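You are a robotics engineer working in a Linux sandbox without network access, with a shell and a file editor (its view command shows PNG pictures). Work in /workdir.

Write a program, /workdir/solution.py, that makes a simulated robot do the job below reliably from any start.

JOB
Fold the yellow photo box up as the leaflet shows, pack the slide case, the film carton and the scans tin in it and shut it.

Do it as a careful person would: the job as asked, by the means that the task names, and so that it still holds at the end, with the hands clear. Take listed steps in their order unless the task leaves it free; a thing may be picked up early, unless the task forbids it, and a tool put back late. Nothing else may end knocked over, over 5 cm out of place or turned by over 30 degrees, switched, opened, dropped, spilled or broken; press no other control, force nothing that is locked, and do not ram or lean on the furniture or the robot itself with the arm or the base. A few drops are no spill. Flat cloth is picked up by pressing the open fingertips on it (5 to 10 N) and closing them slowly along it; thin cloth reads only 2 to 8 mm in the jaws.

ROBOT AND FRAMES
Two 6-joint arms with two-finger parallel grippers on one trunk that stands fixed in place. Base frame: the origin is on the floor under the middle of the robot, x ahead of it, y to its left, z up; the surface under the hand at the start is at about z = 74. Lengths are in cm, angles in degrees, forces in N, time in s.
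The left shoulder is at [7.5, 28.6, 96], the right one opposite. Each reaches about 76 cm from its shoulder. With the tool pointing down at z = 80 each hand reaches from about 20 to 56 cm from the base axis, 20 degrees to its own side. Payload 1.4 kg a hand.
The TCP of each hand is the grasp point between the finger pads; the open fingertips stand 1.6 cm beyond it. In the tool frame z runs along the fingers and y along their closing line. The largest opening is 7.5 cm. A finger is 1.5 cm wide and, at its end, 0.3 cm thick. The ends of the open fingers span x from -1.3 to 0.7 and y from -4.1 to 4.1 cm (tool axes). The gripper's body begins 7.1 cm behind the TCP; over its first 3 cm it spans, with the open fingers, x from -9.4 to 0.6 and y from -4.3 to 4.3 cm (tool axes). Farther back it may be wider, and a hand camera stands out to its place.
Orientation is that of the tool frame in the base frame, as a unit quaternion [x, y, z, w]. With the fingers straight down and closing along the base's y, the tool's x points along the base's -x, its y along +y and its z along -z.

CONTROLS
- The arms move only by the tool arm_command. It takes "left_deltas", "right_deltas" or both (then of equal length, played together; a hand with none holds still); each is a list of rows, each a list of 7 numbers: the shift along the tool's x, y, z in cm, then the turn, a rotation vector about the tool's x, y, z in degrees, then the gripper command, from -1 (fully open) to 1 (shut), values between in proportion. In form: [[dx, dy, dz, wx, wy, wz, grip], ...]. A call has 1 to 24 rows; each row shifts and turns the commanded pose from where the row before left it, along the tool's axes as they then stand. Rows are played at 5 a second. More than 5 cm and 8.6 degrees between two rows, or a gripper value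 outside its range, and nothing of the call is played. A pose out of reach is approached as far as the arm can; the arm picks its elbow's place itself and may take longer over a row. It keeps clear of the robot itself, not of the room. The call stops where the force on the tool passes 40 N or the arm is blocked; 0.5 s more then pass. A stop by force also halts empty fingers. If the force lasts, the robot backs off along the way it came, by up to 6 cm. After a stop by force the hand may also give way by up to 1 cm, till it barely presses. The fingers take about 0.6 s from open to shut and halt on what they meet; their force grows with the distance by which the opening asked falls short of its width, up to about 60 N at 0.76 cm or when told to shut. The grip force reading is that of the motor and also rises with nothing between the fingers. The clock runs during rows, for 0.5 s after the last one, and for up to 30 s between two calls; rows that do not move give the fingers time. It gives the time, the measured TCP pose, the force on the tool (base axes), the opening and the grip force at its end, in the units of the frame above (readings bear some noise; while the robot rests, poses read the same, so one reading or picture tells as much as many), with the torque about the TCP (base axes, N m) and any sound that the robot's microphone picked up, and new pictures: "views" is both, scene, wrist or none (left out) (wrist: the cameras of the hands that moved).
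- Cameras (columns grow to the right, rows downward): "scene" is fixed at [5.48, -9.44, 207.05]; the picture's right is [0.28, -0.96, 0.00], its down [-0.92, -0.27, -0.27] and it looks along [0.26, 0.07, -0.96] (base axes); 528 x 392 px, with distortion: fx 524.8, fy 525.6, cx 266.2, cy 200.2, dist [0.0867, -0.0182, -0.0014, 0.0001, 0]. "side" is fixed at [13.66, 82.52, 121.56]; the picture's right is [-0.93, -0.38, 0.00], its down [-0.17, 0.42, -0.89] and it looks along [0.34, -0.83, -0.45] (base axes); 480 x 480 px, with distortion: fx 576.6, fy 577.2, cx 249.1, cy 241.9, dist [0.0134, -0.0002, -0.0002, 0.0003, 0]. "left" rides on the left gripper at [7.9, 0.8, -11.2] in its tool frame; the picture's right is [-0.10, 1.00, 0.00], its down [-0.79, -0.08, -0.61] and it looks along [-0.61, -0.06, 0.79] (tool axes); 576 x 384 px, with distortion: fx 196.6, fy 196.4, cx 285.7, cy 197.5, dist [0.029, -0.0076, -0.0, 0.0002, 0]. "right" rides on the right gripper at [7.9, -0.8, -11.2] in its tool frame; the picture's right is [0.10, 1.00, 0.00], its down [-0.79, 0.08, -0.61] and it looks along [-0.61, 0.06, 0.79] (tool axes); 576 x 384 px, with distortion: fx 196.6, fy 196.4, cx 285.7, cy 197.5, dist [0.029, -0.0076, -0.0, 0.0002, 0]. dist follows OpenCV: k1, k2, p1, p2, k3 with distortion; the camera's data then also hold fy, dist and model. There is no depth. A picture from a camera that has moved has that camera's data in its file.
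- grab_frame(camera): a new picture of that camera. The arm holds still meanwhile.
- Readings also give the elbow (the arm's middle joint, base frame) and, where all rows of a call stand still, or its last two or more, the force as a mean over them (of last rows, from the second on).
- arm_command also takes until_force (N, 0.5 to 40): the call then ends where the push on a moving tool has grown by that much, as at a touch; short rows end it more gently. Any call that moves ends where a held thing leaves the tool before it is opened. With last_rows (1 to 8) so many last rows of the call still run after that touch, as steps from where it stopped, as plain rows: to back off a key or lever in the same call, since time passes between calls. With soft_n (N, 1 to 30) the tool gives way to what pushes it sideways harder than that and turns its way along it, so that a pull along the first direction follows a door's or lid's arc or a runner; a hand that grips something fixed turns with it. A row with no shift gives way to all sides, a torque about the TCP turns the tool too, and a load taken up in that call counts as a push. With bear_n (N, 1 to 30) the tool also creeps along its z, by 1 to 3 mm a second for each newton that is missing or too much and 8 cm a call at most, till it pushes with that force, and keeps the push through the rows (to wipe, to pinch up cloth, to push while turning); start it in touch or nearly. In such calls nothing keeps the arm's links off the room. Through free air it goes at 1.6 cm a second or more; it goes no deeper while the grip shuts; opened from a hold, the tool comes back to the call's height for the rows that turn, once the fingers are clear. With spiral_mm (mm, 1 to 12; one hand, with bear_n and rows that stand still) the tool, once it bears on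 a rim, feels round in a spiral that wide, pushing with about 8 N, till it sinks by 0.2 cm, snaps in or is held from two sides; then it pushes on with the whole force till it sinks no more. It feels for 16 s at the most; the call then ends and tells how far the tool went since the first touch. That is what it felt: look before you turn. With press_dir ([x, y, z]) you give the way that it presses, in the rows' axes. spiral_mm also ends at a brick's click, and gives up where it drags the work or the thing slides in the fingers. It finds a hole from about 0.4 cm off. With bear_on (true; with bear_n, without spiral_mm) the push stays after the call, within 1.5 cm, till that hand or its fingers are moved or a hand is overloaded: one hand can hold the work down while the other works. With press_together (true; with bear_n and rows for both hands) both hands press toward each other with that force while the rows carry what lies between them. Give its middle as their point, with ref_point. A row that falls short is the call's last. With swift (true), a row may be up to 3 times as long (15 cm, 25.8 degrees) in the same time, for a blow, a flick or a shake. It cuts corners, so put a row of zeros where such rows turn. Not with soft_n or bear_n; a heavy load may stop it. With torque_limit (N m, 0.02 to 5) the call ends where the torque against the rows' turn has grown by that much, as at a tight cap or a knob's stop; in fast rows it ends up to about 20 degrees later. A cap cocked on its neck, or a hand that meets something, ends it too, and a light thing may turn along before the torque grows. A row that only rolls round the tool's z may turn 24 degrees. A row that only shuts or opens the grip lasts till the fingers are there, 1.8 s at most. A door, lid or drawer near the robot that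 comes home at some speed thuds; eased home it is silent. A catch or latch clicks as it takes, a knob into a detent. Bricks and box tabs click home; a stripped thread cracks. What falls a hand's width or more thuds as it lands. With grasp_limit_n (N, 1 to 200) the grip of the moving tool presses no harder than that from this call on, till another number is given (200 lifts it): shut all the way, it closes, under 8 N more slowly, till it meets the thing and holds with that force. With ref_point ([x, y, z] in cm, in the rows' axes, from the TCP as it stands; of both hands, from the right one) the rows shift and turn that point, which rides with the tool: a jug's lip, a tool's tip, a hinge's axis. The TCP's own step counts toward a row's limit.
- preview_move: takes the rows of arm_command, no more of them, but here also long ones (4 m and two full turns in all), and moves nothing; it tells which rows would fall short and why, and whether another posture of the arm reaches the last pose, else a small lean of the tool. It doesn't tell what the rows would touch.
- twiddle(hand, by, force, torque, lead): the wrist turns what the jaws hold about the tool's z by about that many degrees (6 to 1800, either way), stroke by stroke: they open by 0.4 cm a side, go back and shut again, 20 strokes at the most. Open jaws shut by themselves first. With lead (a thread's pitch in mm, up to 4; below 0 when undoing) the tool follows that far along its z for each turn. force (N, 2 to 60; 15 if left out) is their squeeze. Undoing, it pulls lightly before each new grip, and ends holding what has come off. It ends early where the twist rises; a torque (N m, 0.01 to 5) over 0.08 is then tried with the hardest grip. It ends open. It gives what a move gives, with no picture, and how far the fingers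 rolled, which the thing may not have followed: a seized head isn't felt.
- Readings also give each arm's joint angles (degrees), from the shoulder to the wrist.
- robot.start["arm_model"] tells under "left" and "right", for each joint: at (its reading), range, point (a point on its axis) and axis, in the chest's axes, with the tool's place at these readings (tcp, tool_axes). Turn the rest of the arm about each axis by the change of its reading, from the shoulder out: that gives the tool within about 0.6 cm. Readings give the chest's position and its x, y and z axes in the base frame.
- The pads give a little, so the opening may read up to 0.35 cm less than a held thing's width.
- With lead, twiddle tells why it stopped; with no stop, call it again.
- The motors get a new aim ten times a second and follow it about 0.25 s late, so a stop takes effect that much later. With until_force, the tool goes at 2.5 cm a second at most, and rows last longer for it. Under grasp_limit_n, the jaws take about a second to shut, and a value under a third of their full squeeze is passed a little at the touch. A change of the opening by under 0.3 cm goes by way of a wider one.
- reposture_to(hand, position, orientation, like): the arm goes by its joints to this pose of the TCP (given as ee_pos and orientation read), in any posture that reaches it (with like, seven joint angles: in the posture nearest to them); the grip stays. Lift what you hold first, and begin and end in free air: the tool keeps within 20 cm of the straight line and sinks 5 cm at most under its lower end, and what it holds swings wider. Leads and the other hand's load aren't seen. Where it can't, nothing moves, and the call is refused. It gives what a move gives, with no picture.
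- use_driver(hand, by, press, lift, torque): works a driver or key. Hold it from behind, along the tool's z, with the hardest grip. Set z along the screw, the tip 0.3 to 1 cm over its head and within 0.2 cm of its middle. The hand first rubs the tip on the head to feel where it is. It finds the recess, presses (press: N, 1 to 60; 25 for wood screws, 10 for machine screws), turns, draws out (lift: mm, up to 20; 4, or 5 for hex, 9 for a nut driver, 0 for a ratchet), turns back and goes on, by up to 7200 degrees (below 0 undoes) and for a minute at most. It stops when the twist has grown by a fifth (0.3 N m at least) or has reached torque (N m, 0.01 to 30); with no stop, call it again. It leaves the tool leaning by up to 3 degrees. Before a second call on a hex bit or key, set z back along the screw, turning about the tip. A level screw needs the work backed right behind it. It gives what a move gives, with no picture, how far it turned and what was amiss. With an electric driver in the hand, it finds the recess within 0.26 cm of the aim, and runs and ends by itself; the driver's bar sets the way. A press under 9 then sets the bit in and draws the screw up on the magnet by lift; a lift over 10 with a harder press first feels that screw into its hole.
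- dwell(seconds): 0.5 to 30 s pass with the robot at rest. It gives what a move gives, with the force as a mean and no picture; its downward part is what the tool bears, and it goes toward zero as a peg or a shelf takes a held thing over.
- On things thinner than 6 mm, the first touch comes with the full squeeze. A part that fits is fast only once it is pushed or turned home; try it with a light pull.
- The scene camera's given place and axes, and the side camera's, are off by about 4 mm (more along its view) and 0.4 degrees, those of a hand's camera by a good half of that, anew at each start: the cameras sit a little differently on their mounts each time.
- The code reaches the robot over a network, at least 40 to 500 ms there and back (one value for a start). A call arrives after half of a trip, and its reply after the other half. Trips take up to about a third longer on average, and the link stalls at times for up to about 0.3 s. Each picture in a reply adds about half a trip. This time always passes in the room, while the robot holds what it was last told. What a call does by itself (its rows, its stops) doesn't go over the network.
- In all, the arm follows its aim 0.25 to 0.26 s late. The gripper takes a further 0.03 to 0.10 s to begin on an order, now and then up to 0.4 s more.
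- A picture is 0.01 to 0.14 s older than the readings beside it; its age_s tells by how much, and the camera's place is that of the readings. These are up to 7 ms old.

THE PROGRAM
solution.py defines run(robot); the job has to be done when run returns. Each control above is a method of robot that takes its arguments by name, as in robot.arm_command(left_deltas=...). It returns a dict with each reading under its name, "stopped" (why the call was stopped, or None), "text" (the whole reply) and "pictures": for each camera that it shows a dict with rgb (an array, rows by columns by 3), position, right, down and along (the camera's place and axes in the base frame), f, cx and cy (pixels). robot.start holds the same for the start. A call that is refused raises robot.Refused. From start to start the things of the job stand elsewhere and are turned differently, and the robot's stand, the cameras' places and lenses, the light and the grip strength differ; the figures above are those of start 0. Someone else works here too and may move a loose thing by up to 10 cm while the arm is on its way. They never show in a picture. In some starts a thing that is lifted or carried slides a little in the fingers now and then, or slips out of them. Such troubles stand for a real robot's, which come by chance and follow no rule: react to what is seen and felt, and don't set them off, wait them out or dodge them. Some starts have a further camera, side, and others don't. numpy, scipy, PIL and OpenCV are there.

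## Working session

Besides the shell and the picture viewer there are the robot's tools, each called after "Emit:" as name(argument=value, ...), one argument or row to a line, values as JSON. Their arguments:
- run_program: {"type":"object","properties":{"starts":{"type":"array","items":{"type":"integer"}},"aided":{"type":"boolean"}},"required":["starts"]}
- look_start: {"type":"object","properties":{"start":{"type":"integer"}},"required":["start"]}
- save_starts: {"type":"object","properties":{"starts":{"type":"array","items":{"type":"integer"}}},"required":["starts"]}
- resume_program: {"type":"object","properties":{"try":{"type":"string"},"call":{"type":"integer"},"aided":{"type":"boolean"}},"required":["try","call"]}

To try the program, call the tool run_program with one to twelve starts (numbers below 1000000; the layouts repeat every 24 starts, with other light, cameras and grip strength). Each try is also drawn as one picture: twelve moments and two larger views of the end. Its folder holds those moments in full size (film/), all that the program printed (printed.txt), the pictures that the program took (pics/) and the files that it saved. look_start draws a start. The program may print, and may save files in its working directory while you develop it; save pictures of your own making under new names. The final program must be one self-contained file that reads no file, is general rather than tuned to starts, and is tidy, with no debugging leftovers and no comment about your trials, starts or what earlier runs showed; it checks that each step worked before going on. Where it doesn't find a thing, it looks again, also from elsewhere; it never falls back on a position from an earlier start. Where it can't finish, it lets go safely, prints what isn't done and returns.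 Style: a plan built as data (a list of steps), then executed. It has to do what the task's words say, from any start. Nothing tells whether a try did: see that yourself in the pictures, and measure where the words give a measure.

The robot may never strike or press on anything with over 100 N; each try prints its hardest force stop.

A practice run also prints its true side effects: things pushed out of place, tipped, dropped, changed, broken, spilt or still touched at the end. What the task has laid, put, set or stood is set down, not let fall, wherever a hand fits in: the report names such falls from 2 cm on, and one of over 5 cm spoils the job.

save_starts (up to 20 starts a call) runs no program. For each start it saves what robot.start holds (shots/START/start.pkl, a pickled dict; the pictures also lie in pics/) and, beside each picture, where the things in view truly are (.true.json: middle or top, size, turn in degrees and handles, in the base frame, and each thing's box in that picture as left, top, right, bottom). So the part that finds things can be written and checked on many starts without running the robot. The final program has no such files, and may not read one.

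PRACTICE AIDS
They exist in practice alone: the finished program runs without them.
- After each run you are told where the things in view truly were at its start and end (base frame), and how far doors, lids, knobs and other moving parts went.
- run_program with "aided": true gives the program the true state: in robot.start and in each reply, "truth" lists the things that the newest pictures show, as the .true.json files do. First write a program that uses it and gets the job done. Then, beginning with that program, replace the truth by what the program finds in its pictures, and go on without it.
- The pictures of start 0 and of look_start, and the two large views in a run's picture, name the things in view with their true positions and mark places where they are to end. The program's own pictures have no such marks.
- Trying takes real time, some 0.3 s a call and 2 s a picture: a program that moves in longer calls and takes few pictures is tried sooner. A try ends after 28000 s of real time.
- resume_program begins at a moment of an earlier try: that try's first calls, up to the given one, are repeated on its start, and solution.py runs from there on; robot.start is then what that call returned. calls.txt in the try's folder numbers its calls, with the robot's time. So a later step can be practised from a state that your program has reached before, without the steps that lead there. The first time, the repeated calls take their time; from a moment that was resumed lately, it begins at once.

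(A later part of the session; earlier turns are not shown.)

```bash
cd /workdir && cat src/a_geom.py src/b_arm.py src/e_arms.py
```

```text
"""Folds the yellow photo box as its leaflet shows, packs three things in it and shuts it.

Lengths are in cm, angles in degrees.  The box frame has its origin on the table under the
middle of the base, -y toward the front wall and +y toward the lid.  A pose is a pair (p, R).
"""
from contextlib import suppress
from itertools import combinations, product

import cv2
import numpy as np
from scipy.ndimage import gaussian_filter1d, map_coordinates, uniform_filter
from scipy.spatial import ConvexHull, cKDTree
from scipy.spatial.distance import cdist
from scipy.spatial.transform import Rotation

# ---------------------------------------------------------------- geometry
X, Y, Z = np.eye(3)
TABLE = 74.0


def sind(a):
    return np.sin(np.radians(a))


def cosd(a):
    return np.cos(np.radians(a))


def norm(v):
    return np.linalg.norm(v, axis=-1)


def unit(v):
    return v / np.maximum(norm(v), 1e-9)[..., None]


def turn(axis, angle=1.0):
    """Rotation matrices for the rotation vectors axis * angle (any number of them)."""
    v = np.radians(np.asarray(axis, float) * np.asarray(angle, float)[..., None])
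    return Rotation.from_rotvec(v.reshape(-1, 3)).as_matrix().reshape(v.shape + (3,))


def rotvec(R):
    return Rotation.from_matrix(R.reshape(-1, 3, 3)).as_rotvec(degrees=True).reshape(R.shape[:-1])


def apply(R, v):
    return np.einsum('...ij,...j->...i', R, v)


def transposed(R):
    return np.swapaxes(R, -1, -2)


def heading(v):
    return np.degrees(np.arctan2(v[..., 1], v[..., 0]))


def grid(*axes):
    return np.stack(np.meshgrid(*axes, indexing='ij'), -1).reshape(-1, len(axes)).astype(float)


def frame(place):
    """The pose of something that lies on the table at (x, y, yaw); any number of places."""
    place = np.asarray(place, float)
    return place * [1, 1, 0] + TABLE * Z, turn(Z, place[..., 2])


# ---------------------------------------------------------------- the arms
HANDS = {'left': 1, 'right': -1}
OTHER = {'left': 'right', 'right': 'left'}
JOINT_RANGE = np.array([[-148, 173], [-88, 118], [2, 175], [-88, 88], [2, 178], [-118, 118.0]])
STIFFNESS = np.array([200, 380, 290, 14, 11, 9.0])      # N m per radian
TCP = np.array([4.4, 0, 16.63])                         # from the wrist, tool axes
TIP = 1.6                                               # fingertips beyond the TCP
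OPEN = 7.5
UPPER_ARM, FOREARM, WRIST = 26.4, np.array([-6, 0, 24.5]), 7.4


def chain(hand, q):
    """Points, axes and link frames of the six joints."""
    s = HANDS[hand]
    p = np.broadcast_to(np.array([6, 30.0 * s, 96]), q.shape[:-1] + (3,))
    R = np.eye(3)
    points, axes, frames = [], [], []
    links = ((-s * Z, 2 * X), (Y, UPPER_ARM * Z), (Y, FOREARM), (Y, WRIST * Z), (-s * X, 0 * X), (-s * Z, TCP))
    for i, (axis, link) in enumerate(links):
        R = R @ turn(axis, q[..., i] - 90 * (i == 4))
        points.append(p)
        axes.append(R @ axis)
        frames.append(R)
        p = p + R @ link
    return np.stack(points + [p], -2), np.stack(axes, -2), frames


def tool_pose(hand, q):
    points, _, frames = chain(hand, q)
    return points[..., 6, :], frames[5]


def leeway(q):
    """How many degrees the joints keep from their limits, and the elbow from being straight."""
    return np.minimum(np.minimum(q - JOINT_RANGE[:, 0], JOINT_RANGE[:, 1] - q).min(-1), q[..., 2] - 27)


def joints_for(hand, p, R):
    """Joint angles for tool poses, and how many degrees they keep from the limits."""
    s = HANDS[hand]
    wrist = p - R @ TCP - [6, 30 * s, 96]
    yaw = heading(wrist)
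    M = turn(Z, -yaw) @ R
    pitch = np.degrees(np.arctan2(M[..., 0, 2], M[..., 2, 2])) % 360
    r = norm(wrist[..., :2]) - 2 - WRIST * sind(pitch)
    z = wrist[..., 2] - WRIST * cosd(pitch)
    fore = norm(FOREARM)
    k = (r * r + z * z - UPPER_ARM ** 2 - fore ** 2) / (2 * UPPER_ARM * fore)
    bend = np.degrees(np.arccos(np.clip(k, -1, 1)))
    shoulder = np.degrees(np.arctan2(r, z) - np.arctan2(fore * sind(bend), UPPER_ARM + fore * cosd(bend)))
    elbow = bend + np.degrees(np.arctan2(-FOREARM[0], FOREARM[2]))
    q = np.stack([-s * yaw, shoulder, elbow, pitch - shoulder - elbow,
                  90 + s * np.degrees(np.arcsin(np.clip(M[..., 1, 2], -1, 1))),
                  -s * np.degrees(np.arctan2(M[..., 1, 0], M[..., 1, 1]))], -1)
    return q, leeway(q) - 100 * np.maximum(k - 1, 0)


def spheres_along(rods, spacing):
    """Rows of (link, x, y, z, radius) that fill the given rods."""
    return np.array([[link, *centre, radius] for link, a, b, radius in rods
                     for centre in np.linspace(a, b, int(norm(np.subtract(a, b)) / spacing) + 2)])


# Links: 0 forearm, 1 wrist, 2 gripper body and camera, 3 upper arm.
ARM_SHAPE = spheres_along([
    (0, (-3, 0, -22), (0, 0, -2), 3.7), (0, (0.6, -1.8, 0.7), (0.6, 1.8, 0.7), 3.2),
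    (1, (-7.5, 0, 0.8), (-3, 0, 0.4), 2.8), (1, (-7.3, 0, -2.3), (1.4, 0, -2.9), 2.8),
    (2, (-4.4, 0, -18.1), (-4.4, 0, -12), 2.9), (2, (-8.6, -3.9, -8.5), (-8.6, 3.9, -8.5), 1.1),
    (2, (-0.6, -4.0, -8.0), (-0.6, 4.0, -8.0), 1.1), (2, (-5.9, -3.7, -8.4), (-3.3, -3.7, -8.4), 1.1),
    (2, (-5.9, 3.7, -8.4), (-3.3, 3.7, -8.4), 1.1), (2, (2, 0, -12.2), (6, 0, -12.2), 0.9),
    (2, (8.6, -0.5, -12.1), (8.6, 0.5, -12.1), 1.7), (3, (0, 0, -14), (0, 0, 0), 4.5)], 3.0)
# One finger, from its pad's face outward.
FINGER_SHAPE = spheres_along([
    (2, (0.2, 0.25, 1.3), (0.4, 2.3, -6.4), 0.3), (2, (-0.6, 0.25, 1.2), (-9.3, 2.3, -6.2), 0.3),
    (2, (-2.5, 0.3, -0.5), (-9.2, 0.3, -6.2), 0.3), (2, (0.4, 0.3, -1), (0.4, 0.3, -6.4), 0.3)], 1.4)
RADII = np.r_[ARM_SHAPE[:, 4], FINGER_SHAPE[:, 4], FINGER_SHAPE[:, 4]]


def arm_spheres(hand, q, gap):
    """Centres of the spheres that stand for the arm; RADII gives their sizes."""
    points, _, frames = chain(hand, q)
    parts = []
    for link, (point, frame) in enumerate(((3, 2), (4, 3), (6, 5), (2, 1))):
        parts.append(points[..., point, None, :] + ARM_SHAPE[ARM_SHAPE[:, 0] == link, 1:4] @ transposed(frames[frame]))
    finger = FINGER_SHAPE[:, 1:4] + np.asarray(gap)[..., None, None] / 2 * Y
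    for mirror in (1, -1):
        parts.append(points[..., 6, None, :] + (finger * [1, mirror, 1]) @ transposed(frames[5]))
    return np.concatenate(parts, -2)


BEAM = np.array([0, 0, 82.7]), np.array([16.2, 43.7, 3.7])   # the robot's cross beam: middle and half size


def trunk_gap(spheres):
    """Clearance between an arm and the cross beam."""
    out = abs(spheres - BEAM[0]) - BEAM[1]
    return (norm(np.maximum(out, 0)) + np.minimum(out.max(-1), 0) - RADII).min(-1)


def arms_gap(many, other, which=slice(None)):
    """Clearance of each arm posture in many from all the postures in other, going by all spheres or some of them."""
    many, other, radii = many[..., which, :], other[..., which, :], RADII[which]
    a, b = many.reshape(-1, 3), other.reshape(-1, 3)
    theirs = np.tile(radii, len(b) // len(radii))
    gaps = np.concatenate([(cdist(part, b) - theirs).min(1) for part in np.array_split(a, len(a) // 500 + 1)])
    return (gaps.reshape(many.shape[:-1]) - radii).min(-1)


# ---------------------------------------------------------------- moving
JOINT_LAG = np.array([0.05, 0.2, 0.15, 0.7, 0.7, 1.2])   # how far friction holds a joint back


class Failed(Exception):
    """A step did not work out."""


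class OutOfReach(Failed):
    """A stroke cannot be done with the box where it is."""

    def __init__(self, stroke):
        super().__init__('the box is out of reach')
        self.stroke = stroke


def strain(margin):
    """The cost of coming so near to a joint's limit."""
    return np.where(margin > 7, (np.maximum(16 - margin, 0) / 5) ** 2, np.inf)


class Arms:
    """Moves the hands to true poses, allowing for the soft joints."""

    def __init__(self, robot, belief):
        self.robot, self.belief, self.reading = robot, belief, robot.start
        self.aim = {hand: self.read(hand) for hand in HANDS}
        self.opening = {hand: min(self.gap(hand), OPEN) for hand in HANDS}
        self.goal = {hand: self.joints(hand) for hand in HANDS}
        self.shunned = {hand: [] for hand in HANDS}
        self.leaning, self.clicks = set(), 0

    def read(self, hand):
        return (np.array(self.reading[hand + '_ee_pos'], float),
                Rotation.from_quat(self.reading[hand + '_orientation']).as_matrix())

    def joints(self, hand):
        return joints_for(hand, *self.read(hand))[0]

    def pose(self, hand):
        return self.belief.true_pose(hand, self.joints(hand))

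    def gap(self, hand):
        return self.reading[hand + '_finger_gap']

    def force(self, hand):
        return np.array(self.reading[hand + '_contact_force'], float)

    def spheres(self, hand):
        return arm_spheres(hand, joints_for(hand, *self.pose(hand))[0], self.gap(hand))

    def unease(self, hand, p, R):
        """The cost of ways through poses: for coming near a joint's limit, or near a posture that went wrong before."""
        q = self.belief.reading_for(hand, p, R)
        cost = strain(np.minimum(joints_for(hand, p, R)[1], leeway(q) + 3).min(1))
        for posture in self.shunned[hand]:
            cost = cost + 3 * np.exp(-(norm(q - posture).min(1) / 30) ** 2)
        return cost

    def grip_value(self, gap):
        return float(np.clip(1 - 2 * gap / OPEN, -1, 1))

    def send(self, rows, **options):
        """Plays the rows of one hand or both, while a leaning hand keeps its push; gives the reason if they were stopped."""
        count = max(map(len, rows.values()))
        played = {hand: rows.get(hand, []) + [[0.0] * 6 + [self.grip_value(self.opening[hand])]] * count
                  for hand in self.leaning | set(rows)}
        for i in range(0, count, 24):
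            deltas = {hand + '_deltas': part[i:min(i + 24, count)] for hand, part in played.items()}
            self.reading = self.robot.arm_command(**deltas, **options)
            self.clicks += str(self.reading.get('heard')).count('click')
            if self.reading['stopped'] or 'out of reach' in self.reading['text']:
                for hand in rows:
                    self.aim[hand], self.goal[hand] = self.read(hand), self.joints(hand)
                return self.reading['stopped'] or 'out of reach'
        for hand in rows:
            idle = not any(played[hand][count - 1][:6]) and norm(self.force(hand)) < 6
            if idle and norm(self.read(hand)[0] - self.aim[hand][0]) > 2.2:
                self.aim[hand], self.goal[hand] = self.read(hand), self.joints(hand)
        return None

    def rows(self, hand, ps, Rs, gaps=None, pushes=None, points=None, speed=8.0, spin=35.0, least=1, trim=0.0):
        """The rows that lead through true poses, leaning into the given pushes (N) at the given points."""
        ps, Rs, rows = np.reshape(ps, (-1, 3)), np.reshape(Rs, (-1, 3, 3)), []
        gaps = np.broadcast_to(self.opening[hand] if gaps is None else gaps, len(ps))
        for i, goal in enumerate(self.belief.reading_for(hand, ps, Rs)):
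            q = goal + trim + JOINT_LAG * np.tanh((goal - self.goal[hand]) / 0.7)
            if pushes is not None:
                pivots, axes, _ = chain(hand, goal)
                lever = np.reshape(points, (-1, 3))[i] - ps[i] + pivots[6] - pivots[:6]
                q = q + np.degrees((np.cross(lever / 100, np.reshape(pushes, (-1, 3))[i]) * axes).sum(1) / STIFFNESS)
            (p0, R0), (p1, R1) = self.aim[hand], tool_pose(hand, np.clip(q, JOINT_RANGE[:, 0] + 0.5, JOINT_RANGE[:, 1] - 0.5))
            w = rotvec(R0.T @ R1)
            count = max(int(max(norm(p1 - p0) / speed, norm(w) / spin, abs(gaps[i] - self.opening[hand]) / 10) * 5) + 1, least)
            for k in range(count):
                gap = self.opening[hand] + (gaps[i] - self.opening[hand]) * (k + 1) / count
                rows.append([*((p1 - p0) @ R0 @ turn(w, k / count) / count).tolist(), *(w / count).tolist(), self.grip_value(gap)])
            self.aim[hand], self.goal[hand], self.opening[hand] = (p1, R1), goal, float(gaps[i])
        return rows

    def follow(self, hand, ps, Rs, gaps=None, pushes=None, points=None, speed=8.0, spin=35.0, rest=0, trim=0.0, **options):
        """Moves through true poses and rests for so many rows."""
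        rows = self.rows(hand, ps, Rs, gaps, pushes, points, speed, spin, trim=trim)
        return self.send({hand: rows + [[0.0] * 6 + rows[-1][6:]] * rest}, **options)

    def grip(self, hand, gap, rows=1, **options):
        self.opening[hand] = gap
        return self.send({hand: [[0.0] * 6 + [self.grip_value(gap)]] * rows}, **options)

    def shift(self, hand, way, gap=None, speed=10.0, **options):
        """Shifts the aim by a vector, whatever the hand touches."""
        count = int(norm(way) / speed * 5) + 1
        self.opening[hand] = self.opening[hand] if gap is None else gap
        p, R = self.aim[hand]
        self.aim[hand] = p + way, R
        self.goal[hand] = self.goal[hand] + joints_for(hand, p + way, R)[0] - joints_for(hand, p, R)[0]
        return self.send({hand: [[*(way @ R / count).tolist(), 0.0, 0.0, 0.0, self.grip_value(self.opening[hand])]] * count}, **options)

    def settle(self, hand, p, R, gap=None, within=0.2):
        """Goes to a pose in free air and corrects what the joints fall short by."""
        self.follow(hand, p, R, gap, rest=1)
        for _ in range(2):
            if norm(self.pose(hand)[0] - p) < within:
                break
            self.follow(hand, p, R, rest=1, trim=joints_for(hand, *self.aim[hand])[0] - self.joints(hand))

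    def swing(self, hand, q):
        """Goes by the joints to the posture q."""
        p, R = tool_pose(hand, q)
        try:
            self.reading = self.robot.reposture_to(hand=hand, position=p.tolist(),
                                                   orientation=Rotation.from_matrix(R).as_quat().tolist())
        except self.robot.Refused:
            self.shunned[hand].append(q)
            self.shift(hand, 2 * Z, speed=3)
            raise Failed(f'the {hand} arm cannot get there') from None
        self.aim[hand], self.goal[hand] = (p, R), q
        if self.reading['stopped']:
            self.shunned[hand].append(q)
            for arm in HANDS:
                self.aim[arm], self.goal[arm] = self.read(arm), self.joints(arm)
            raise Failed(f'the {hand} arm met something on its way')
        if q[2] < 50:   # a stretched arm sways for a while
            self.wait(2)

    def wait(self, seconds):
        self.reading = self.robot.dwell(seconds=seconds)

    def bear(self, hand, newtons):
        """Presses straight down, and goes on pressing while the other hand works."""
        down = (-Z @ self.aim[hand][1]).tolist()
        stopped = self.grip(hand, self.opening[hand], rows=7, bear_n=newtons, press_dir=down, bear_on=True)
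        self.aim[hand], self.goal[hand] = self.read(hand), self.joints(hand)
        return stopped
```

```bash
cd /workdir && cat mk.sh sm.sh && ./mk.sh "VERB=True" && cp -r src src_054
```

```text
#!/bin/bash
# mk.sh 'PYTHON LINE' [RUN CALL]...  (RUN CALL: embed the state saved at that call, for resume_program)
cat src/[a-h]_*.py dev/tap.py dev/aid.py > solution.py
x=$1; shift
if [ -n "$1" ]; then python3 - "$@" >> solution.py <<'EOP'
import glob,base64,zlib,sys
a=sys.argv[1:]
print('STATE=%r'%[base64.b64encode(zlib.compress(open(glob.glob(f'runs/{r}*/state_{c}_*.pkl')[0],'rb').read())) for r,c in zip(a[::2],a[1::2])])
EOP
fi
if [ -f "$x" ]; then cat $x; else echo "$x"; fi >> solution.py
python3 -m py_compile solution.py; rm -rf __pycache__
#!/bin/bash
# sm.sh RUN : summary lines of a run
d=$(ls -d runs/$1 2>/dev/null || ls -d runs/*$1*|tail -1); grep -E '^(==|\*)|!' $d/log.txt | sed -E 's/^(== .* t=[0-9]+) .*/\1/; s/ call / /; s/ (fold|turn) the / /' | cut -c1-${W:-170} | awk '/^==/{printf "%s%s",(p?" ":""),$0;p=1;next}{if(p)print "";p=0;print}END{print ""}'; tail -n 2 $d/printed.txt | cut -c1-200
```

Emit:
run_program(
  starts=[118,142,103,127,104,109],
  aided=true,
)

```text
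start 118: the program ran to its end; ended at 1132 s after 573 calls; force stops 0; side effects: none; picture: runs/057_start118/film.png
truly, at the start (base frame, cm): yellow photo box middle [26.2, 20.7, 74.1], turned 33.0 degrees; slide case middle [50.1, 24.0, 75.1], turned -63.0 degrees; yellow photo box inside top [26.2, 20.8, 74.3], turned 33.0 degrees; film carton middle [57.9, -2.0, 75.9], turned 86.0 degrees; scans tin middle [35.5, -7.1, 74.9], turned 84.0 degrees; yellow photo box right side middle [35.7, 26.8, 74.1], turned to -0.0 degrees (shut 90.0, open 0.0); yellow photo box right front ear middle [41.3, 18.2, 74.1], turned to -0.0 degrees (shut 90.0, open 0.0); yellow photo box right back ear middle [30.2, 35.4, 74.1], turned to 0.0 degrees (shut 90.0, open 0.0); yellow photo box front wall middle [31.9, 12.0, 74.1], turned to -0.0 degrees (shut 90.0, open 0.0); yellow photo box left front ear middle [22.3, 5.9, 74.1], turned to -0.0 degrees (shut 90.0, open 0.0); yellow photo box back wall middle [20.6, 29.3, 74.1], turned to -0.0 degrees (shut 90.0, open 0.0); yellow photo box inner wall middle [35.1, 7.0, 74.1], turned to -0.0 degrees (shut 90.0, open 0.0); yellow photo box wall top middle [33.5, 9.5, 74.1], turned to -0.0 degrees (shut 90.0, open 0.0); yellow photo box left side middle [16.7, 14.5, 74.1], turned to -0.0 degrees (shut 90.0, open 0.0); yellow photo box left back ear middle [11.2, 23.1, 74.1], turned to 0.0 degrees (shut 90.0, open 0.0); yellow photo box right lid wing middle [23.7, 43.4, 74.1], turned to 0.0 degrees (shut 90.0, open 0.0)
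truly, at the end (base frame, cm): yellow photo box middle [33.5, -0.6, 74.1], turned 1.0 degrees; slide case middle [29.9, -0.4, 75.4], turned -89.0 degrees; yellow photo box inside top [33.5, -0.4, 74.3], turned 1.0 degrees; film carton middle [37.0, 3.0, 76.2], turned 1.0 degrees; scans tin middle [37.2, -3.0, 75.2], turned 56.0 degrees; leaflet middle [38.5, 52.1, 87.3], turned -48.0 degrees; yellow photo box wall top middle [33.6, -8.0, 79.5], turned to 87.3 degrees (shut 90.0, open 0.0); yellow photo box left front ear middle [27.8, -8.0, 76.8], turned to 89.6 degrees (shut 90.0, open 0.0); yellow photo box front wall middle [33.6, -8.3, 76.8], turned to 89.5 degrees (shut 90.0, open 0.0); yellow photo box inner wall middle [33.6, -7.6, 76.9], turned to 91.9 degrees (shut 90.0, open 0.0); yellow photo box lid flap middle [33.6, -7.2, 76.6], turned to 86.0 degrees (shut 90.0, open 0.0); yellow photo box left back ear middle [27.7, 6.7, 76.8], turned to 89.5 degrees (shut 90.0, open 0.0); yellow photo box back wall middle [33.4, 7.1, 76.8], turned to 88.7 degrees (shut 90.0, open 0.0); yellow photo box right front ear middle [39.3, -7.9, 76.8], turned to 89.6 degrees (shut 90.0, open 0.0); yellow photo box right back ear middle [39.1, 6.8, 76.8], turned to 89.5 degrees (shut 90.0, open 0.0)
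truly, parts that move: yellow photo box right side turns from 90 (shut) to 0 (open) degrees: -0 at the start, -0 to 147.2 on the way, 89.6 at the end; yellow photo box right front ear turns from 90 (shut) to 0 (open) degrees: -0 at the start, -25.6 to 171.7 on the way, 89.6 at the end; yellow photo box right back ear turns from 90 (shut) to 0 (open) degrees: 0 at the start, -26 to 160.6 on the way, 89.5 at the end; yellow photo box front wall turns from 90 (shut) to 0 (open) degrees: -0 at the start, -0.5 to 90.7 on the way, 89.5 at the end; yellow photo box left front ear turns from 90 (shut) to 0 (open) degrees: -0 at the start, -12.8 to 171.9 on the way, 89.6 at the end; yellow photo box back wall turns from 90 (shut) to 0 (open) degrees: -0 at the start, -0.7 to 90.6 on the way, 88.7 at the end; yellow photo box inner wall turns from 90 (shut) to 0 (open) degrees: -0 at the start, -0 to 109 on the way, 91.9 at the end; yellow photo box wall top turns from 90 (shut) to 0 (open) degrees: -0 at the start, -1.4 to 92.7 on the way, 87.3 at the end
The box is folded, packed and shut.

start 142: the program ran to its end; ended at 913 s after 524 calls; force stops 1, the hardest at 40 N; side effects: none; picture: runs/057_start142/film.png
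truly, at the start (base frame, cm): yellow photo box middle [26.2, 20.7, 74.1], turned 33.0 degrees; slide case middle [50.1, 24.0, 75.1], turned -63.0 degrees; yellow photo box inside top [26.2, 20.8, 74.3], turned 33.0 degrees; film carton middle [57.9, -2.0, 75.9], turned 86.0 degrees; scans tin middle [35.5, -7.1, 74.9], turned 84.0 degrees; yellow photo box left front ear middle [22.3, 5.9, 74.1], turned to -0.0 degrees (shut 90.0, open 0.0); yellow photo box inner wall middle [35.1, 7.0, 74.1], turned to -0.0 degrees (shut 90.0, open 0.0); yellow photo box wall top middle [33.5, 9.5, 74.1], turned to -0.0 degrees (shut 90.0, open 0.0); yellow photo box right side middle [35.7, 26.8, 74.1], turned to -0.0 degrees (shut 90.0, open 0.0); yellow photo box front wall middle [31.9, 12.0, 74.1], turned to -0.0 degrees (shut 90.0, open 0.0); yellow photo box right front ear middle [41.3, 18.2, 74.1], turned to -0.0 degrees (shut 90.0, open 0.0); yellow photo box right back ear middle [30.2, 35.4, 74.1], turned to 0.0 degrees (shut 90.0, open 0.0); yellow photo box back wall middle [20.6, 29.3, 74.1], turned to -0.0 degrees (shut 90.0, open 0.0); yellow photo box left side middle [16.7, 14.5, 74.1], turned to -0.0 degrees (shut 90.0, open 0.0); yellow photo box left back ear middle [11.2, 23.1, 74.1], turned to 0.0 degrees (shut 90.0, open 0.0); yellow photo box right lid wing middle [23.7, 43.4, 74.1], turned to 0.0 degrees (shut 90.0, open 0.0)
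truly, at the end (base frame, cm): yellow photo box middle [32.7, -0.4, 74.1], turned -2.0 degrees; slide case middle [29.2, 0.1, 75.4], turned -92.0 degrees; yellow photo box inside top [32.7, -0.3, 74.3], turned -2.0 degrees; film carton middle [36.2, 2.9, 76.2], turned -2.0 degrees; scans tin middle [36.1, -2.9, 75.2], turned 142.0 degrees; leaflet middle [38.5, 52.1, 87.3], turned -48.0 degrees; yellow photo box wall top middle [32.5, -7.8, 79.5], turned to 81.0 degrees (shut 90.0, open 0.0); yellow photo box left front ear middle [26.8, -7.6, 76.8], turned to 89.6 degrees (shut 90.0, open 0.0); yellow photo box front wall middle [32.5, -8.1, 76.8], turned to 89.5 degrees (shut 90.0, open 0.0); yellow photo box inner wall middle [32.5, -7.4, 76.9], turned to 98.1 degrees (shut 90.0, open 0.0); yellow photo box left back ear middle [27.2, 7.1, 76.8], turned to 89.6 degrees (shut 90.0, open 0.0); yellow photo box lid flap middle [32.5, -7.0, 76.6], turned to 86.5 degrees (shut 90.0, open 0.0); yellow photo box right front ear middle [38.2, -8.0, 76.8], turned to 89.6 degrees (shut 90.0, open 0.0); yellow photo box back wall middle [33.0, 7.3, 76.8], turned to 89.1 degrees (shut 90.0, open 0.0); yellow photo box right back ear middle [38.7, 6.7, 76.8], turned to 89.6 degrees (shut 90.0, open 0.0)
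truly, parts that move: yellow photo box left front ear turns from 90 (shut) to 0 (open) degrees: -0 at the start, -4.8 to 172 on the way, 89.6 at the end; yellow photo box inner wall turns from 90 (shut) to 0 (open) degrees: -0 at the start, -0 to 127.5 on the way, 98.1 at the end; yellow photo box wall top turns from 90 (shut) to 0 (open) degrees: -0 at the start, -0.9 to 82.4 on the way, 81 at the end; yellow photo box right side turns from 90 (shut) to 0 (open) degrees: -0 at the start, -0 to 146.7 on the way, 89.6 at the end; yellow photo box front wall turns from 90 (shut) to 0 (open) degrees: -0 at the start, -0.5 to 90.6 on the way, 89.5 at the end; yellow photo box right front ear turns from 90 (shut) to 0 (open) degrees: -0 at the start, -27.9 to 169.6 on the way, 89.6 at the end; yellow photo box right back ear turns from 90 (shut) to 0 (open) degrees: 0 at the start, -27.9 to 155.5 on the way, 89.6 at the end; yellow photo box back wall turns from 90 (shut) to 0 (open) degrees: -0 at the start, -1 to 90.5 on the way, 89.1 at the end
The box is folded, packed and shut.

start 103: the program ran to its end; ended at 1137 s after 642 calls; force stops 0; side effects: none; picture: runs/057_start103/film.png
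truly, at the start (base frame, cm): yellow photo box middle [45.0, 18.8, 74.1], turned -4.0 degrees; slide case middle [47.7, -8.0, 75.1], turned -73.0 degrees; yellow photo box inside top [45.0, 19.0, 74.3], turned -4.0 degrees; film carton middle [59.3, 0.5, 75.9], turned -28.0 degrees; scans tin middle [34.0, -6.6, 74.9], turned 25.0 degrees; yellow photo box left side middle [33.7, 19.7, 74.1], turned to -0.0 degrees (shut 90.0, open 0.0); yellow photo box left front ear middle [32.9, 9.4, 74.1], turned to -0.0 degrees (shut 90.0, open 0.0); yellow photo box left back ear middle [34.5, 29.9, 74.1], turned to 0.0 degrees (shut 90.0, open 0.0); yellow photo box front wall middle [44.1, 8.5, 74.1], turned to -0.0 degrees (shut 90.0, open 0.0); yellow photo box back wall middle [45.8, 29.1, 74.1], turned to -0.0 degrees (shut 90.0, open 0.0); yellow photo box wall top middle [43.9, 5.5, 74.1], turned to -0.0 degrees (shut 90.0, open 0.0); yellow photo box inner wall middle [43.7, 2.6, 74.1], turned to -0.0 degrees (shut 90.0, open 0.0); yellow photo box left lid wing middle [36.3, 40.0, 74.1], turned to 0.0 degrees (shut 90.0, open 0.0); yellow photo box right side middle [56.2, 17.9, 74.1], turned to -0.0 degrees (shut 90.0, open 0.0); yellow photo box right front ear middle [55.4, 7.7, 74.1], turned to -0.0 degrees (shut 90.0, open 0.0); yellow photo box lid middle [46.5, 38.9, 74.1], turned to 0.0 degrees (shut 90.0, open 0.0)
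truly, at the end (base frame, cm): yellow photo box middle [37.0, 5.3, 74.1], turned 4.0 degrees; slide case middle [33.5, 5.2, 75.4], turned 94.0 degrees; yellow photo box inside top [37.0, 5.5, 74.3], turned 4.0 degrees; film carton middle [40.2, 9.2, 76.2], turned 4.0 degrees; scans tin middle [41.1, 3.5, 75.2], turned 120.0 degrees; yellow photo box left back ear middle [30.7, 12.2, 76.8], turned to 89.8 degrees (shut 90.0, open 0.0); yellow photo box back wall middle [36.4, 13.1, 76.8], turned to 88.0 degrees (shut 90.0, open 0.0); yellow photo box right back ear middle [42.1, 13.1, 76.8], turned to 89.5 degrees (shut 90.0, open 0.0); yellow photo box lid middle [36.9, 6.0, 79.1], turned to 94.6 degrees (shut 90.0, open 0.0); yellow photo box left lid wing middle [28.8, 5.2, 77.1], turned to 92.1 degrees (shut 90.0, open 0.0); yellow photo box left side middle [28.3, 4.7, 76.8], turned to 89.7 degrees (shut 90.0, open 0.0)
truly, parts that move: yellow photo box left side turns from 90 (shut) to 0 (open) degrees: -0 at the start, -0 to 137.6 on the way, 89.7 at the end; yellow photo box left front ear turns from 90 (shut) to 0 (open) degrees: -0 at the start, -5.2 to 172 on the way, 89.6 at the end; yellow photo box left back ear turns from 90 (shut) to 0 (open) degrees: 0 at the start, -5.2 to 168.6 on the way, 89.8 at the end; yellow photo box front wall turns from 90 (shut) to 0 (open) degrees: -0 at the start, -0.6 to 90.6 on the way, 89.6 at the end; yellow photo box back wall turns from 90 (shut) to 0 (open) degrees: -0 at the start, -1 to 90.5 on the way, 88 at the end; yellow photo box wall top turns from 90 (shut) to 0 (open) degrees: -0 at the start, -0.9 to 80.1 on the way, 79.5 at the end; yellow photo box inner wall turns from 90 (shut) to 0 (open) degrees: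 -0 at the start, -0 to 124.1 on the way, 99.6 at the end; yellow photo box left lid wing turns from 90 (shut) to 0 (open) degrees: 0 at the start, 0 to 158.9 on the way, 92.1 at the end
The box is folded, packed and shut.

start 127: the program ran to its end; ended at 1109 s after 551 calls; force stops 0; side effects: none; picture: runs/057_start127/film.png
truly, at the start (base frame, cm): yellow photo box middle [45.0, 18.8, 74.1], turned -4.0 degrees; slide case middle [47.7, -8.0, 75.1], turned -73.0 degrees; yellow photo box inside top [45.0, 19.0, 74.3], turned -4.0 degrees; film carton middle [59.3, 0.5, 75.9], turned -28.0 degrees; scans tin middle [34.0, -6.6, 74.9], turned 25.0 degrees; yellow photo box left front ear middle [32.9, 9.4, 74.1], turned to -0.0 degrees (shut 90.0, open 0.0); yellow photo box left side middle [33.7, 19.7, 74.1], turned to -0.0 degrees (shut 90.0, open 0.0); yellow photo box inner wall middle [43.7, 2.6, 74.1], turned to -0.0 degrees (shut 90.0, open 0.0); yellow photo box front wall middle [44.1, 8.5, 74.1], turned to -0.0 degrees (shut 90.0, open 0.0); yellow photo box wall top middle [43.9, 5.5, 74.1], turned to -0.0 degrees (shut 90.0, open 0.0); yellow photo box left back ear middle [34.5, 29.9, 74.1], turned to 0.0 degrees (shut 90.0, open 0.0); yellow photo box back wall middle [45.8, 29.1, 74.1], turned to -0.0 degrees (shut 90.0, open 0.0); yellow photo box right front ear middle [55.4, 7.7, 74.1], turned to -0.0 degrees (shut 90.0, open 0.0); yellow photo box right side middle [56.2, 17.9, 74.1], turned to -0.0 degrees (shut 90.0, open 0.0); yellow photo box left lid wing middle [36.3, 40.0, 74.1], turned to 0.0 degrees (shut 90.0, open 0.0); yellow photo box lid middle [46.5, 38.9, 74.1], turned to 0.0 degrees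 (shut 90.0, open 0.0)
truly, at the end (base frame, cm): yellow photo box middle [37.0, 5.7, 74.1], turned 5.0 degrees; slide case middle [33.6, 5.5, 75.4], turned 96.0 degrees; yellow photo box inside top [37.0, 5.9, 74.3], turned 5.0 degrees; film carton middle [40.0, 9.6, 76.2], turned 4.0 degrees; scans tin middle [41.1, 3.6, 75.2], turned 121.0 degrees; yellow photo box left back ear middle [30.7, 12.6, 76.8], turned to 89.5 degrees (shut 90.0, open 0.0); yellow photo box back wall middle [36.4, 13.4, 76.8], turned to 88.7 degrees (shut 90.0, open 0.0); yellow photo box right back ear middle [42.1, 13.5, 76.8], turned to 89.5 degrees (shut 90.0, open 0.0); yellow photo box lid middle [36.9, 6.3, 79.1], turned to 94.0 degrees (shut 90.0, open 0.0); yellow photo box left lid wing middle [28.8, 5.4, 77.1], turned to 91.2 degrees (shut 90.0, open 0.0); yellow photo box left side middle [28.3, 5.0, 76.8], turned to 89.6 degrees (shut 90.0, open 0.0)
truly, parts that move: yellow photo box left front ear turns from 90 (shut) to 0 (open) degrees: -0 at the start, -8.9 to 172 on the way, 89.6 at the end; yellow photo box left side turns from 90 (shut) to 0 (open) degrees: -0 at the start, -0 to 139 on the way, 89.6 at the end; yellow photo box inner wall turns from 90 (shut) to 0 (open) degrees: -0 at the start, -0 to 123.1 on the way, 100 at the end; yellow photo box front wall turns from 90 (shut) to 0 (open) degrees: -0 at the start, -0.3 to 90.7 on the way, 89.6 at the end; yellow photo box wall top turns from 90 (shut) to 0 (open) degrees: -0 at the start, -1.5 to 80.9 on the way, 79.1 at the end; yellow photo box left back ear turns from 90 (shut) to 0 (open) degrees: 0 at the start, -8.9 to 168.5 on the way, 89.5 at the end; yellow photo box back wall turns from 90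 (shut) to 0 (open) degrees: -0 at the start, -1.1 to 90.6 on the way, 88.7 at the end; yellow photo box right front ear turns from 90 (shut) to 0 (open) degrees: -0 at the start, -22.2 to 171.3 on the way, 89.6 at the end
The box is folded, packed and shut.

start 104: the program ran to its end; ended at 1205 s after 633 calls; force stops 5, the hardest at 55 N; side effects: none; picture: runs/057_start104/film.png
truly, at the start (base frame, cm): yellow photo box middle [46.7, 20.6, 74.1], turned 12.0 degrees; slide case middle [71.5, -15.4, 75.1], turned -121.0 degrees; yellow photo box inside top [46.7, 20.7, 74.3], turned 12.0 degrees; film carton middle [61.6, -9.8, 75.9], turned -130.0 degrees; scans tin middle [39.9, -4.8, 74.9], turned -42.0 degrees; yellow photo box left side middle [35.7, 18.2, 74.1], turned to 0.0 degrees (shut 90.0, open 0.0); yellow photo box left front ear middle [37.9, 8.2, 74.1], turned to -0.0 degrees (shut 90.0, open 0.0); yellow photo box left back ear middle [33.5, 28.2, 74.1], turned to 0.0 degrees (shut 90.0, open 0.0); yellow photo box front wall middle [48.9, 10.5, 74.1], turned to -0.0 degrees (shut 90.0, open 0.0); yellow photo box back wall middle [44.6, 30.7, 74.1], turned to -0.0 degrees (shut 90.0, open 0.0); yellow photo box wall top middle [49.5, 7.5, 74.1], turned to -0.0 degrees (shut 90.0, open 0.0); yellow photo box inner wall middle [50.2, 4.7, 74.1], turned to -0.0 degrees (shut 90.0, open 0.0); yellow photo box left lid wing middle [32.5, 38.4, 74.1], turned to 0.0 degrees (shut 90.0, open 0.0); yellow photo box lid middle [42.5, 40.2, 74.1], turned to 0.0 degrees (shut 90.0, open 0.0); yellow photo box right side middle [57.8, 22.9, 74.1], turned to -0.0 degrees (shut 90.0, open 0.0); yellow photo box right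 front ear middle [60.0, 12.9, 74.1], turned to -0.0 degrees (shut 90.0, open 0.0)
truly, at the end (base frame, cm): yellow photo box middle [42.6, 3.6, 74.1], turned -9.0 degrees; slide case middle [38.9, 4.5, 75.4], turned -98.0 degrees; yellow photo box inside top [42.6, 3.8, 74.3], turned -9.0 degrees; film carton middle [46.4, 6.6, 76.2], turned 171.0 degrees; scans tin middle [45.7, 0.5, 75.2], turned 11.0 degrees; yellow photo box left back ear middle [38.0, 11.7, 76.8], turned to 90.1 degrees (shut 90.0, open 0.0); yellow photo box back wall middle [43.7, 11.3, 76.8], turned to 87.8 degrees (shut 90.0, open 0.0); yellow photo box left lid wing middle [34.6, 5.3, 77.1], turned to 91.5 degrees (shut 90.0, open 0.0); yellow photo box left side middle [34.0, 4.9, 76.8], turned to 89.8 degrees (shut 90.0, open 0.0)
truly, parts that move: yellow photo box left side turns from 90 (shut) to 0 (open) degrees: 0 at the start, 0 to 141.2 on the way, 89.8 at the end; yellow photo box left front ear turns from 90 (shut) to 0 (open) degrees: -0 at the start, -14.5 to 172 on the way, 89.6 at the end; yellow photo box left back ear turns from 90 (shut) to 0 (open) degrees: 0 at the start, -14.5 to 171.3 on the way, 90.1 at the end; yellow photo box front wall turns from 90 (shut) to 0 (open) degrees: -0 at the start, -0.2 to 90.6 on the way, 89.5 at the end; yellow photo box back wall turns from 90 (shut) to 0 (open) degrees: -0 at the start, -1.2 to 90.6 on the way, 87.8 at the end; yellow photo box wall top turns from 90 (shut) to 0 (open) degrees: -0 at the start, -0.7 to 81.2 on the way, 80.7 at the end; yellow photo box inner wall turns from 90 (shut) to 0 (open) degrees: -0 at the start, -0.1 to 117.7 on the way, 98.4 at the end; yellow photo box left lid wing turns from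 90 (shut) to 0 (open) degrees: 0 at the start, 0 to 157.6 on the way, 91.5 at the end
The box is folded, packed and shut.

start 109: the program ran to its end; ended at 1279 s after 562 calls; force stops 0; side effects: none; picture: runs/057_start109/film.png
truly, at the start (base frame, cm): yellow photo box middle [35.6, 13.8, 74.1], turned 22.0 degrees; slide case middle [28.4, -26.3, 75.1], turned 32.0 degrees; yellow photo box inside top [35.5, 14.0, 74.3], turned 22.0 degrees; film carton middle [29.6, -11.9, 75.9], turned -66.0 degrees; scans tin middle [43.5, -14.7, 74.9], turned -135.0 degrees; yellow photo box left side middle [25.1, 9.5, 74.1], turned to -0.0 degrees (shut 90.0, open 0.0); yellow photo box front wall middle [39.5, 4.3, 74.1], turned to -0.0 degrees (shut 90.0, open 0.0); yellow photo box left front ear middle [29.0, 0.1, 74.1], turned to -0.0 degrees (shut 90.0, open 0.0); yellow photo box wall top middle [40.6, 1.5, 74.1], turned to -0.0 degrees (shut 90.0, open 0.0); yellow photo box back wall middle [31.6, 23.4, 74.1], turned to -0.0 degrees (shut 90.0, open 0.0); yellow photo box left back ear middle [21.2, 19.0, 74.1], turned to 0.0 degrees (shut 90.0, open 0.0); yellow photo box inner wall middle [41.8, -1.2, 74.1], turned to -0.0 degrees (shut 90.0, open 0.0); yellow photo box right side middle [46.0, 18.2, 74.1], turned to -0.0 degrees (shut 90.0, open 0.0); yellow photo box right front ear middle [49.9, 8.7, 74.1], turned to -0.0 degrees (shut 90.0, open 0.0); yellow photo box right back ear middle [42.1, 27.6, 74.1], turned to 0.0 degrees (shut 90.0, open 0.0); yellow photo box lid middle [27.9, 32.5, 74.1], turned to 0.0 degrees (shut 90.0, open 0.0)
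truly, at the end (base frame, cm): yellow photo box middle [33.0, 1.9, 74.1], turned -3.0 degrees; slide case middle [29.6, 2.2, 75.4], turned 88.0 degrees; yellow photo box inside top [33.0, 2.1, 74.3], turned -3.0 degrees; film carton middle [36.6, 5.4, 76.2], turned -3.0 degrees; scans tin middle [36.6, -1.2, 75.2], turned -78.0 degrees; yellow photo box left back ear middle [27.6, 9.3, 76.8], turned to 95.1 degrees (shut 90.0, open 0.0); yellow photo box back wall middle [33.3, 9.6, 76.8], turned to 89.3 degrees (shut 90.0, open 0.0); yellow photo box wall top middle [32.6, -5.4, 79.5], turned to 80.4 degrees (shut 90.0, open 0.0); yellow photo box right back ear middle [39.1, 9.0, 76.8], turned to 89.6 degrees (shut 90.0, open 0.0); yellow photo box left front ear middle [26.9, -5.1, 76.8], turned to 89.6 degrees (shut 90.0, open 0.0); yellow photo box front wall middle [32.6, -5.7, 76.8], turned to 89.5 degrees (shut 90.0, open 0.0); yellow photo box inner wall middle [32.6, -5.0, 76.9], turned to 98.7 degrees (shut 90.0, open 0.0); yellow photo box lid flap middle [32.6, -4.7, 76.6], turned to 86.8 degrees (shut 90.0, open 0.0); yellow photo box right front ear middle [38.3, -5.7, 76.8], turned to 89.6 degrees (shut 90.0, open 0.0)
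truly, parts that move: yellow photo box left side turns from 90 (shut) to 0 (open) degrees: -0 at the start, -0 to 142.3 on the way, 89.8 at the end; yellow photo box front wall turns from 90 (shut) to 0 (open) degrees: -0 at the start, -0.4 to 90.7 on the way, 89.5 at the end; yellow photo box left front ear turns from 90 (shut) to 0 (open) degrees: -0 at the start, -16.9 to 172 on the way, 89.6 at the end; yellow photo box wall top turns from 90 (shut) to 0 (open) degrees: -0 at the start, -1 to 81.4 on the way, 80.4 at the end; yellow photo box back wall turns from 90 (shut) to 0 (open) degrees: -0 at the start, -0.6 to 90.6 on the way, 89.3 at the end; yellow photo box left back ear turns from 90 (shut) to 0 (open) degrees: 0 at the start, -16.9 to 172 on the way, 95.1 at the end; yellow photo box inner wall turns from 90 (shut) to 0 (open) degrees: -0 at the start, -0 to 120.4 on the way, 98.7 at the end; yellow photo box right side turns from 90 (shut) to 0 (open) degrees: -0 at the start, -0 to 144.6 on the way, 89.6 at the end
The box is folded, packed and shut.
```

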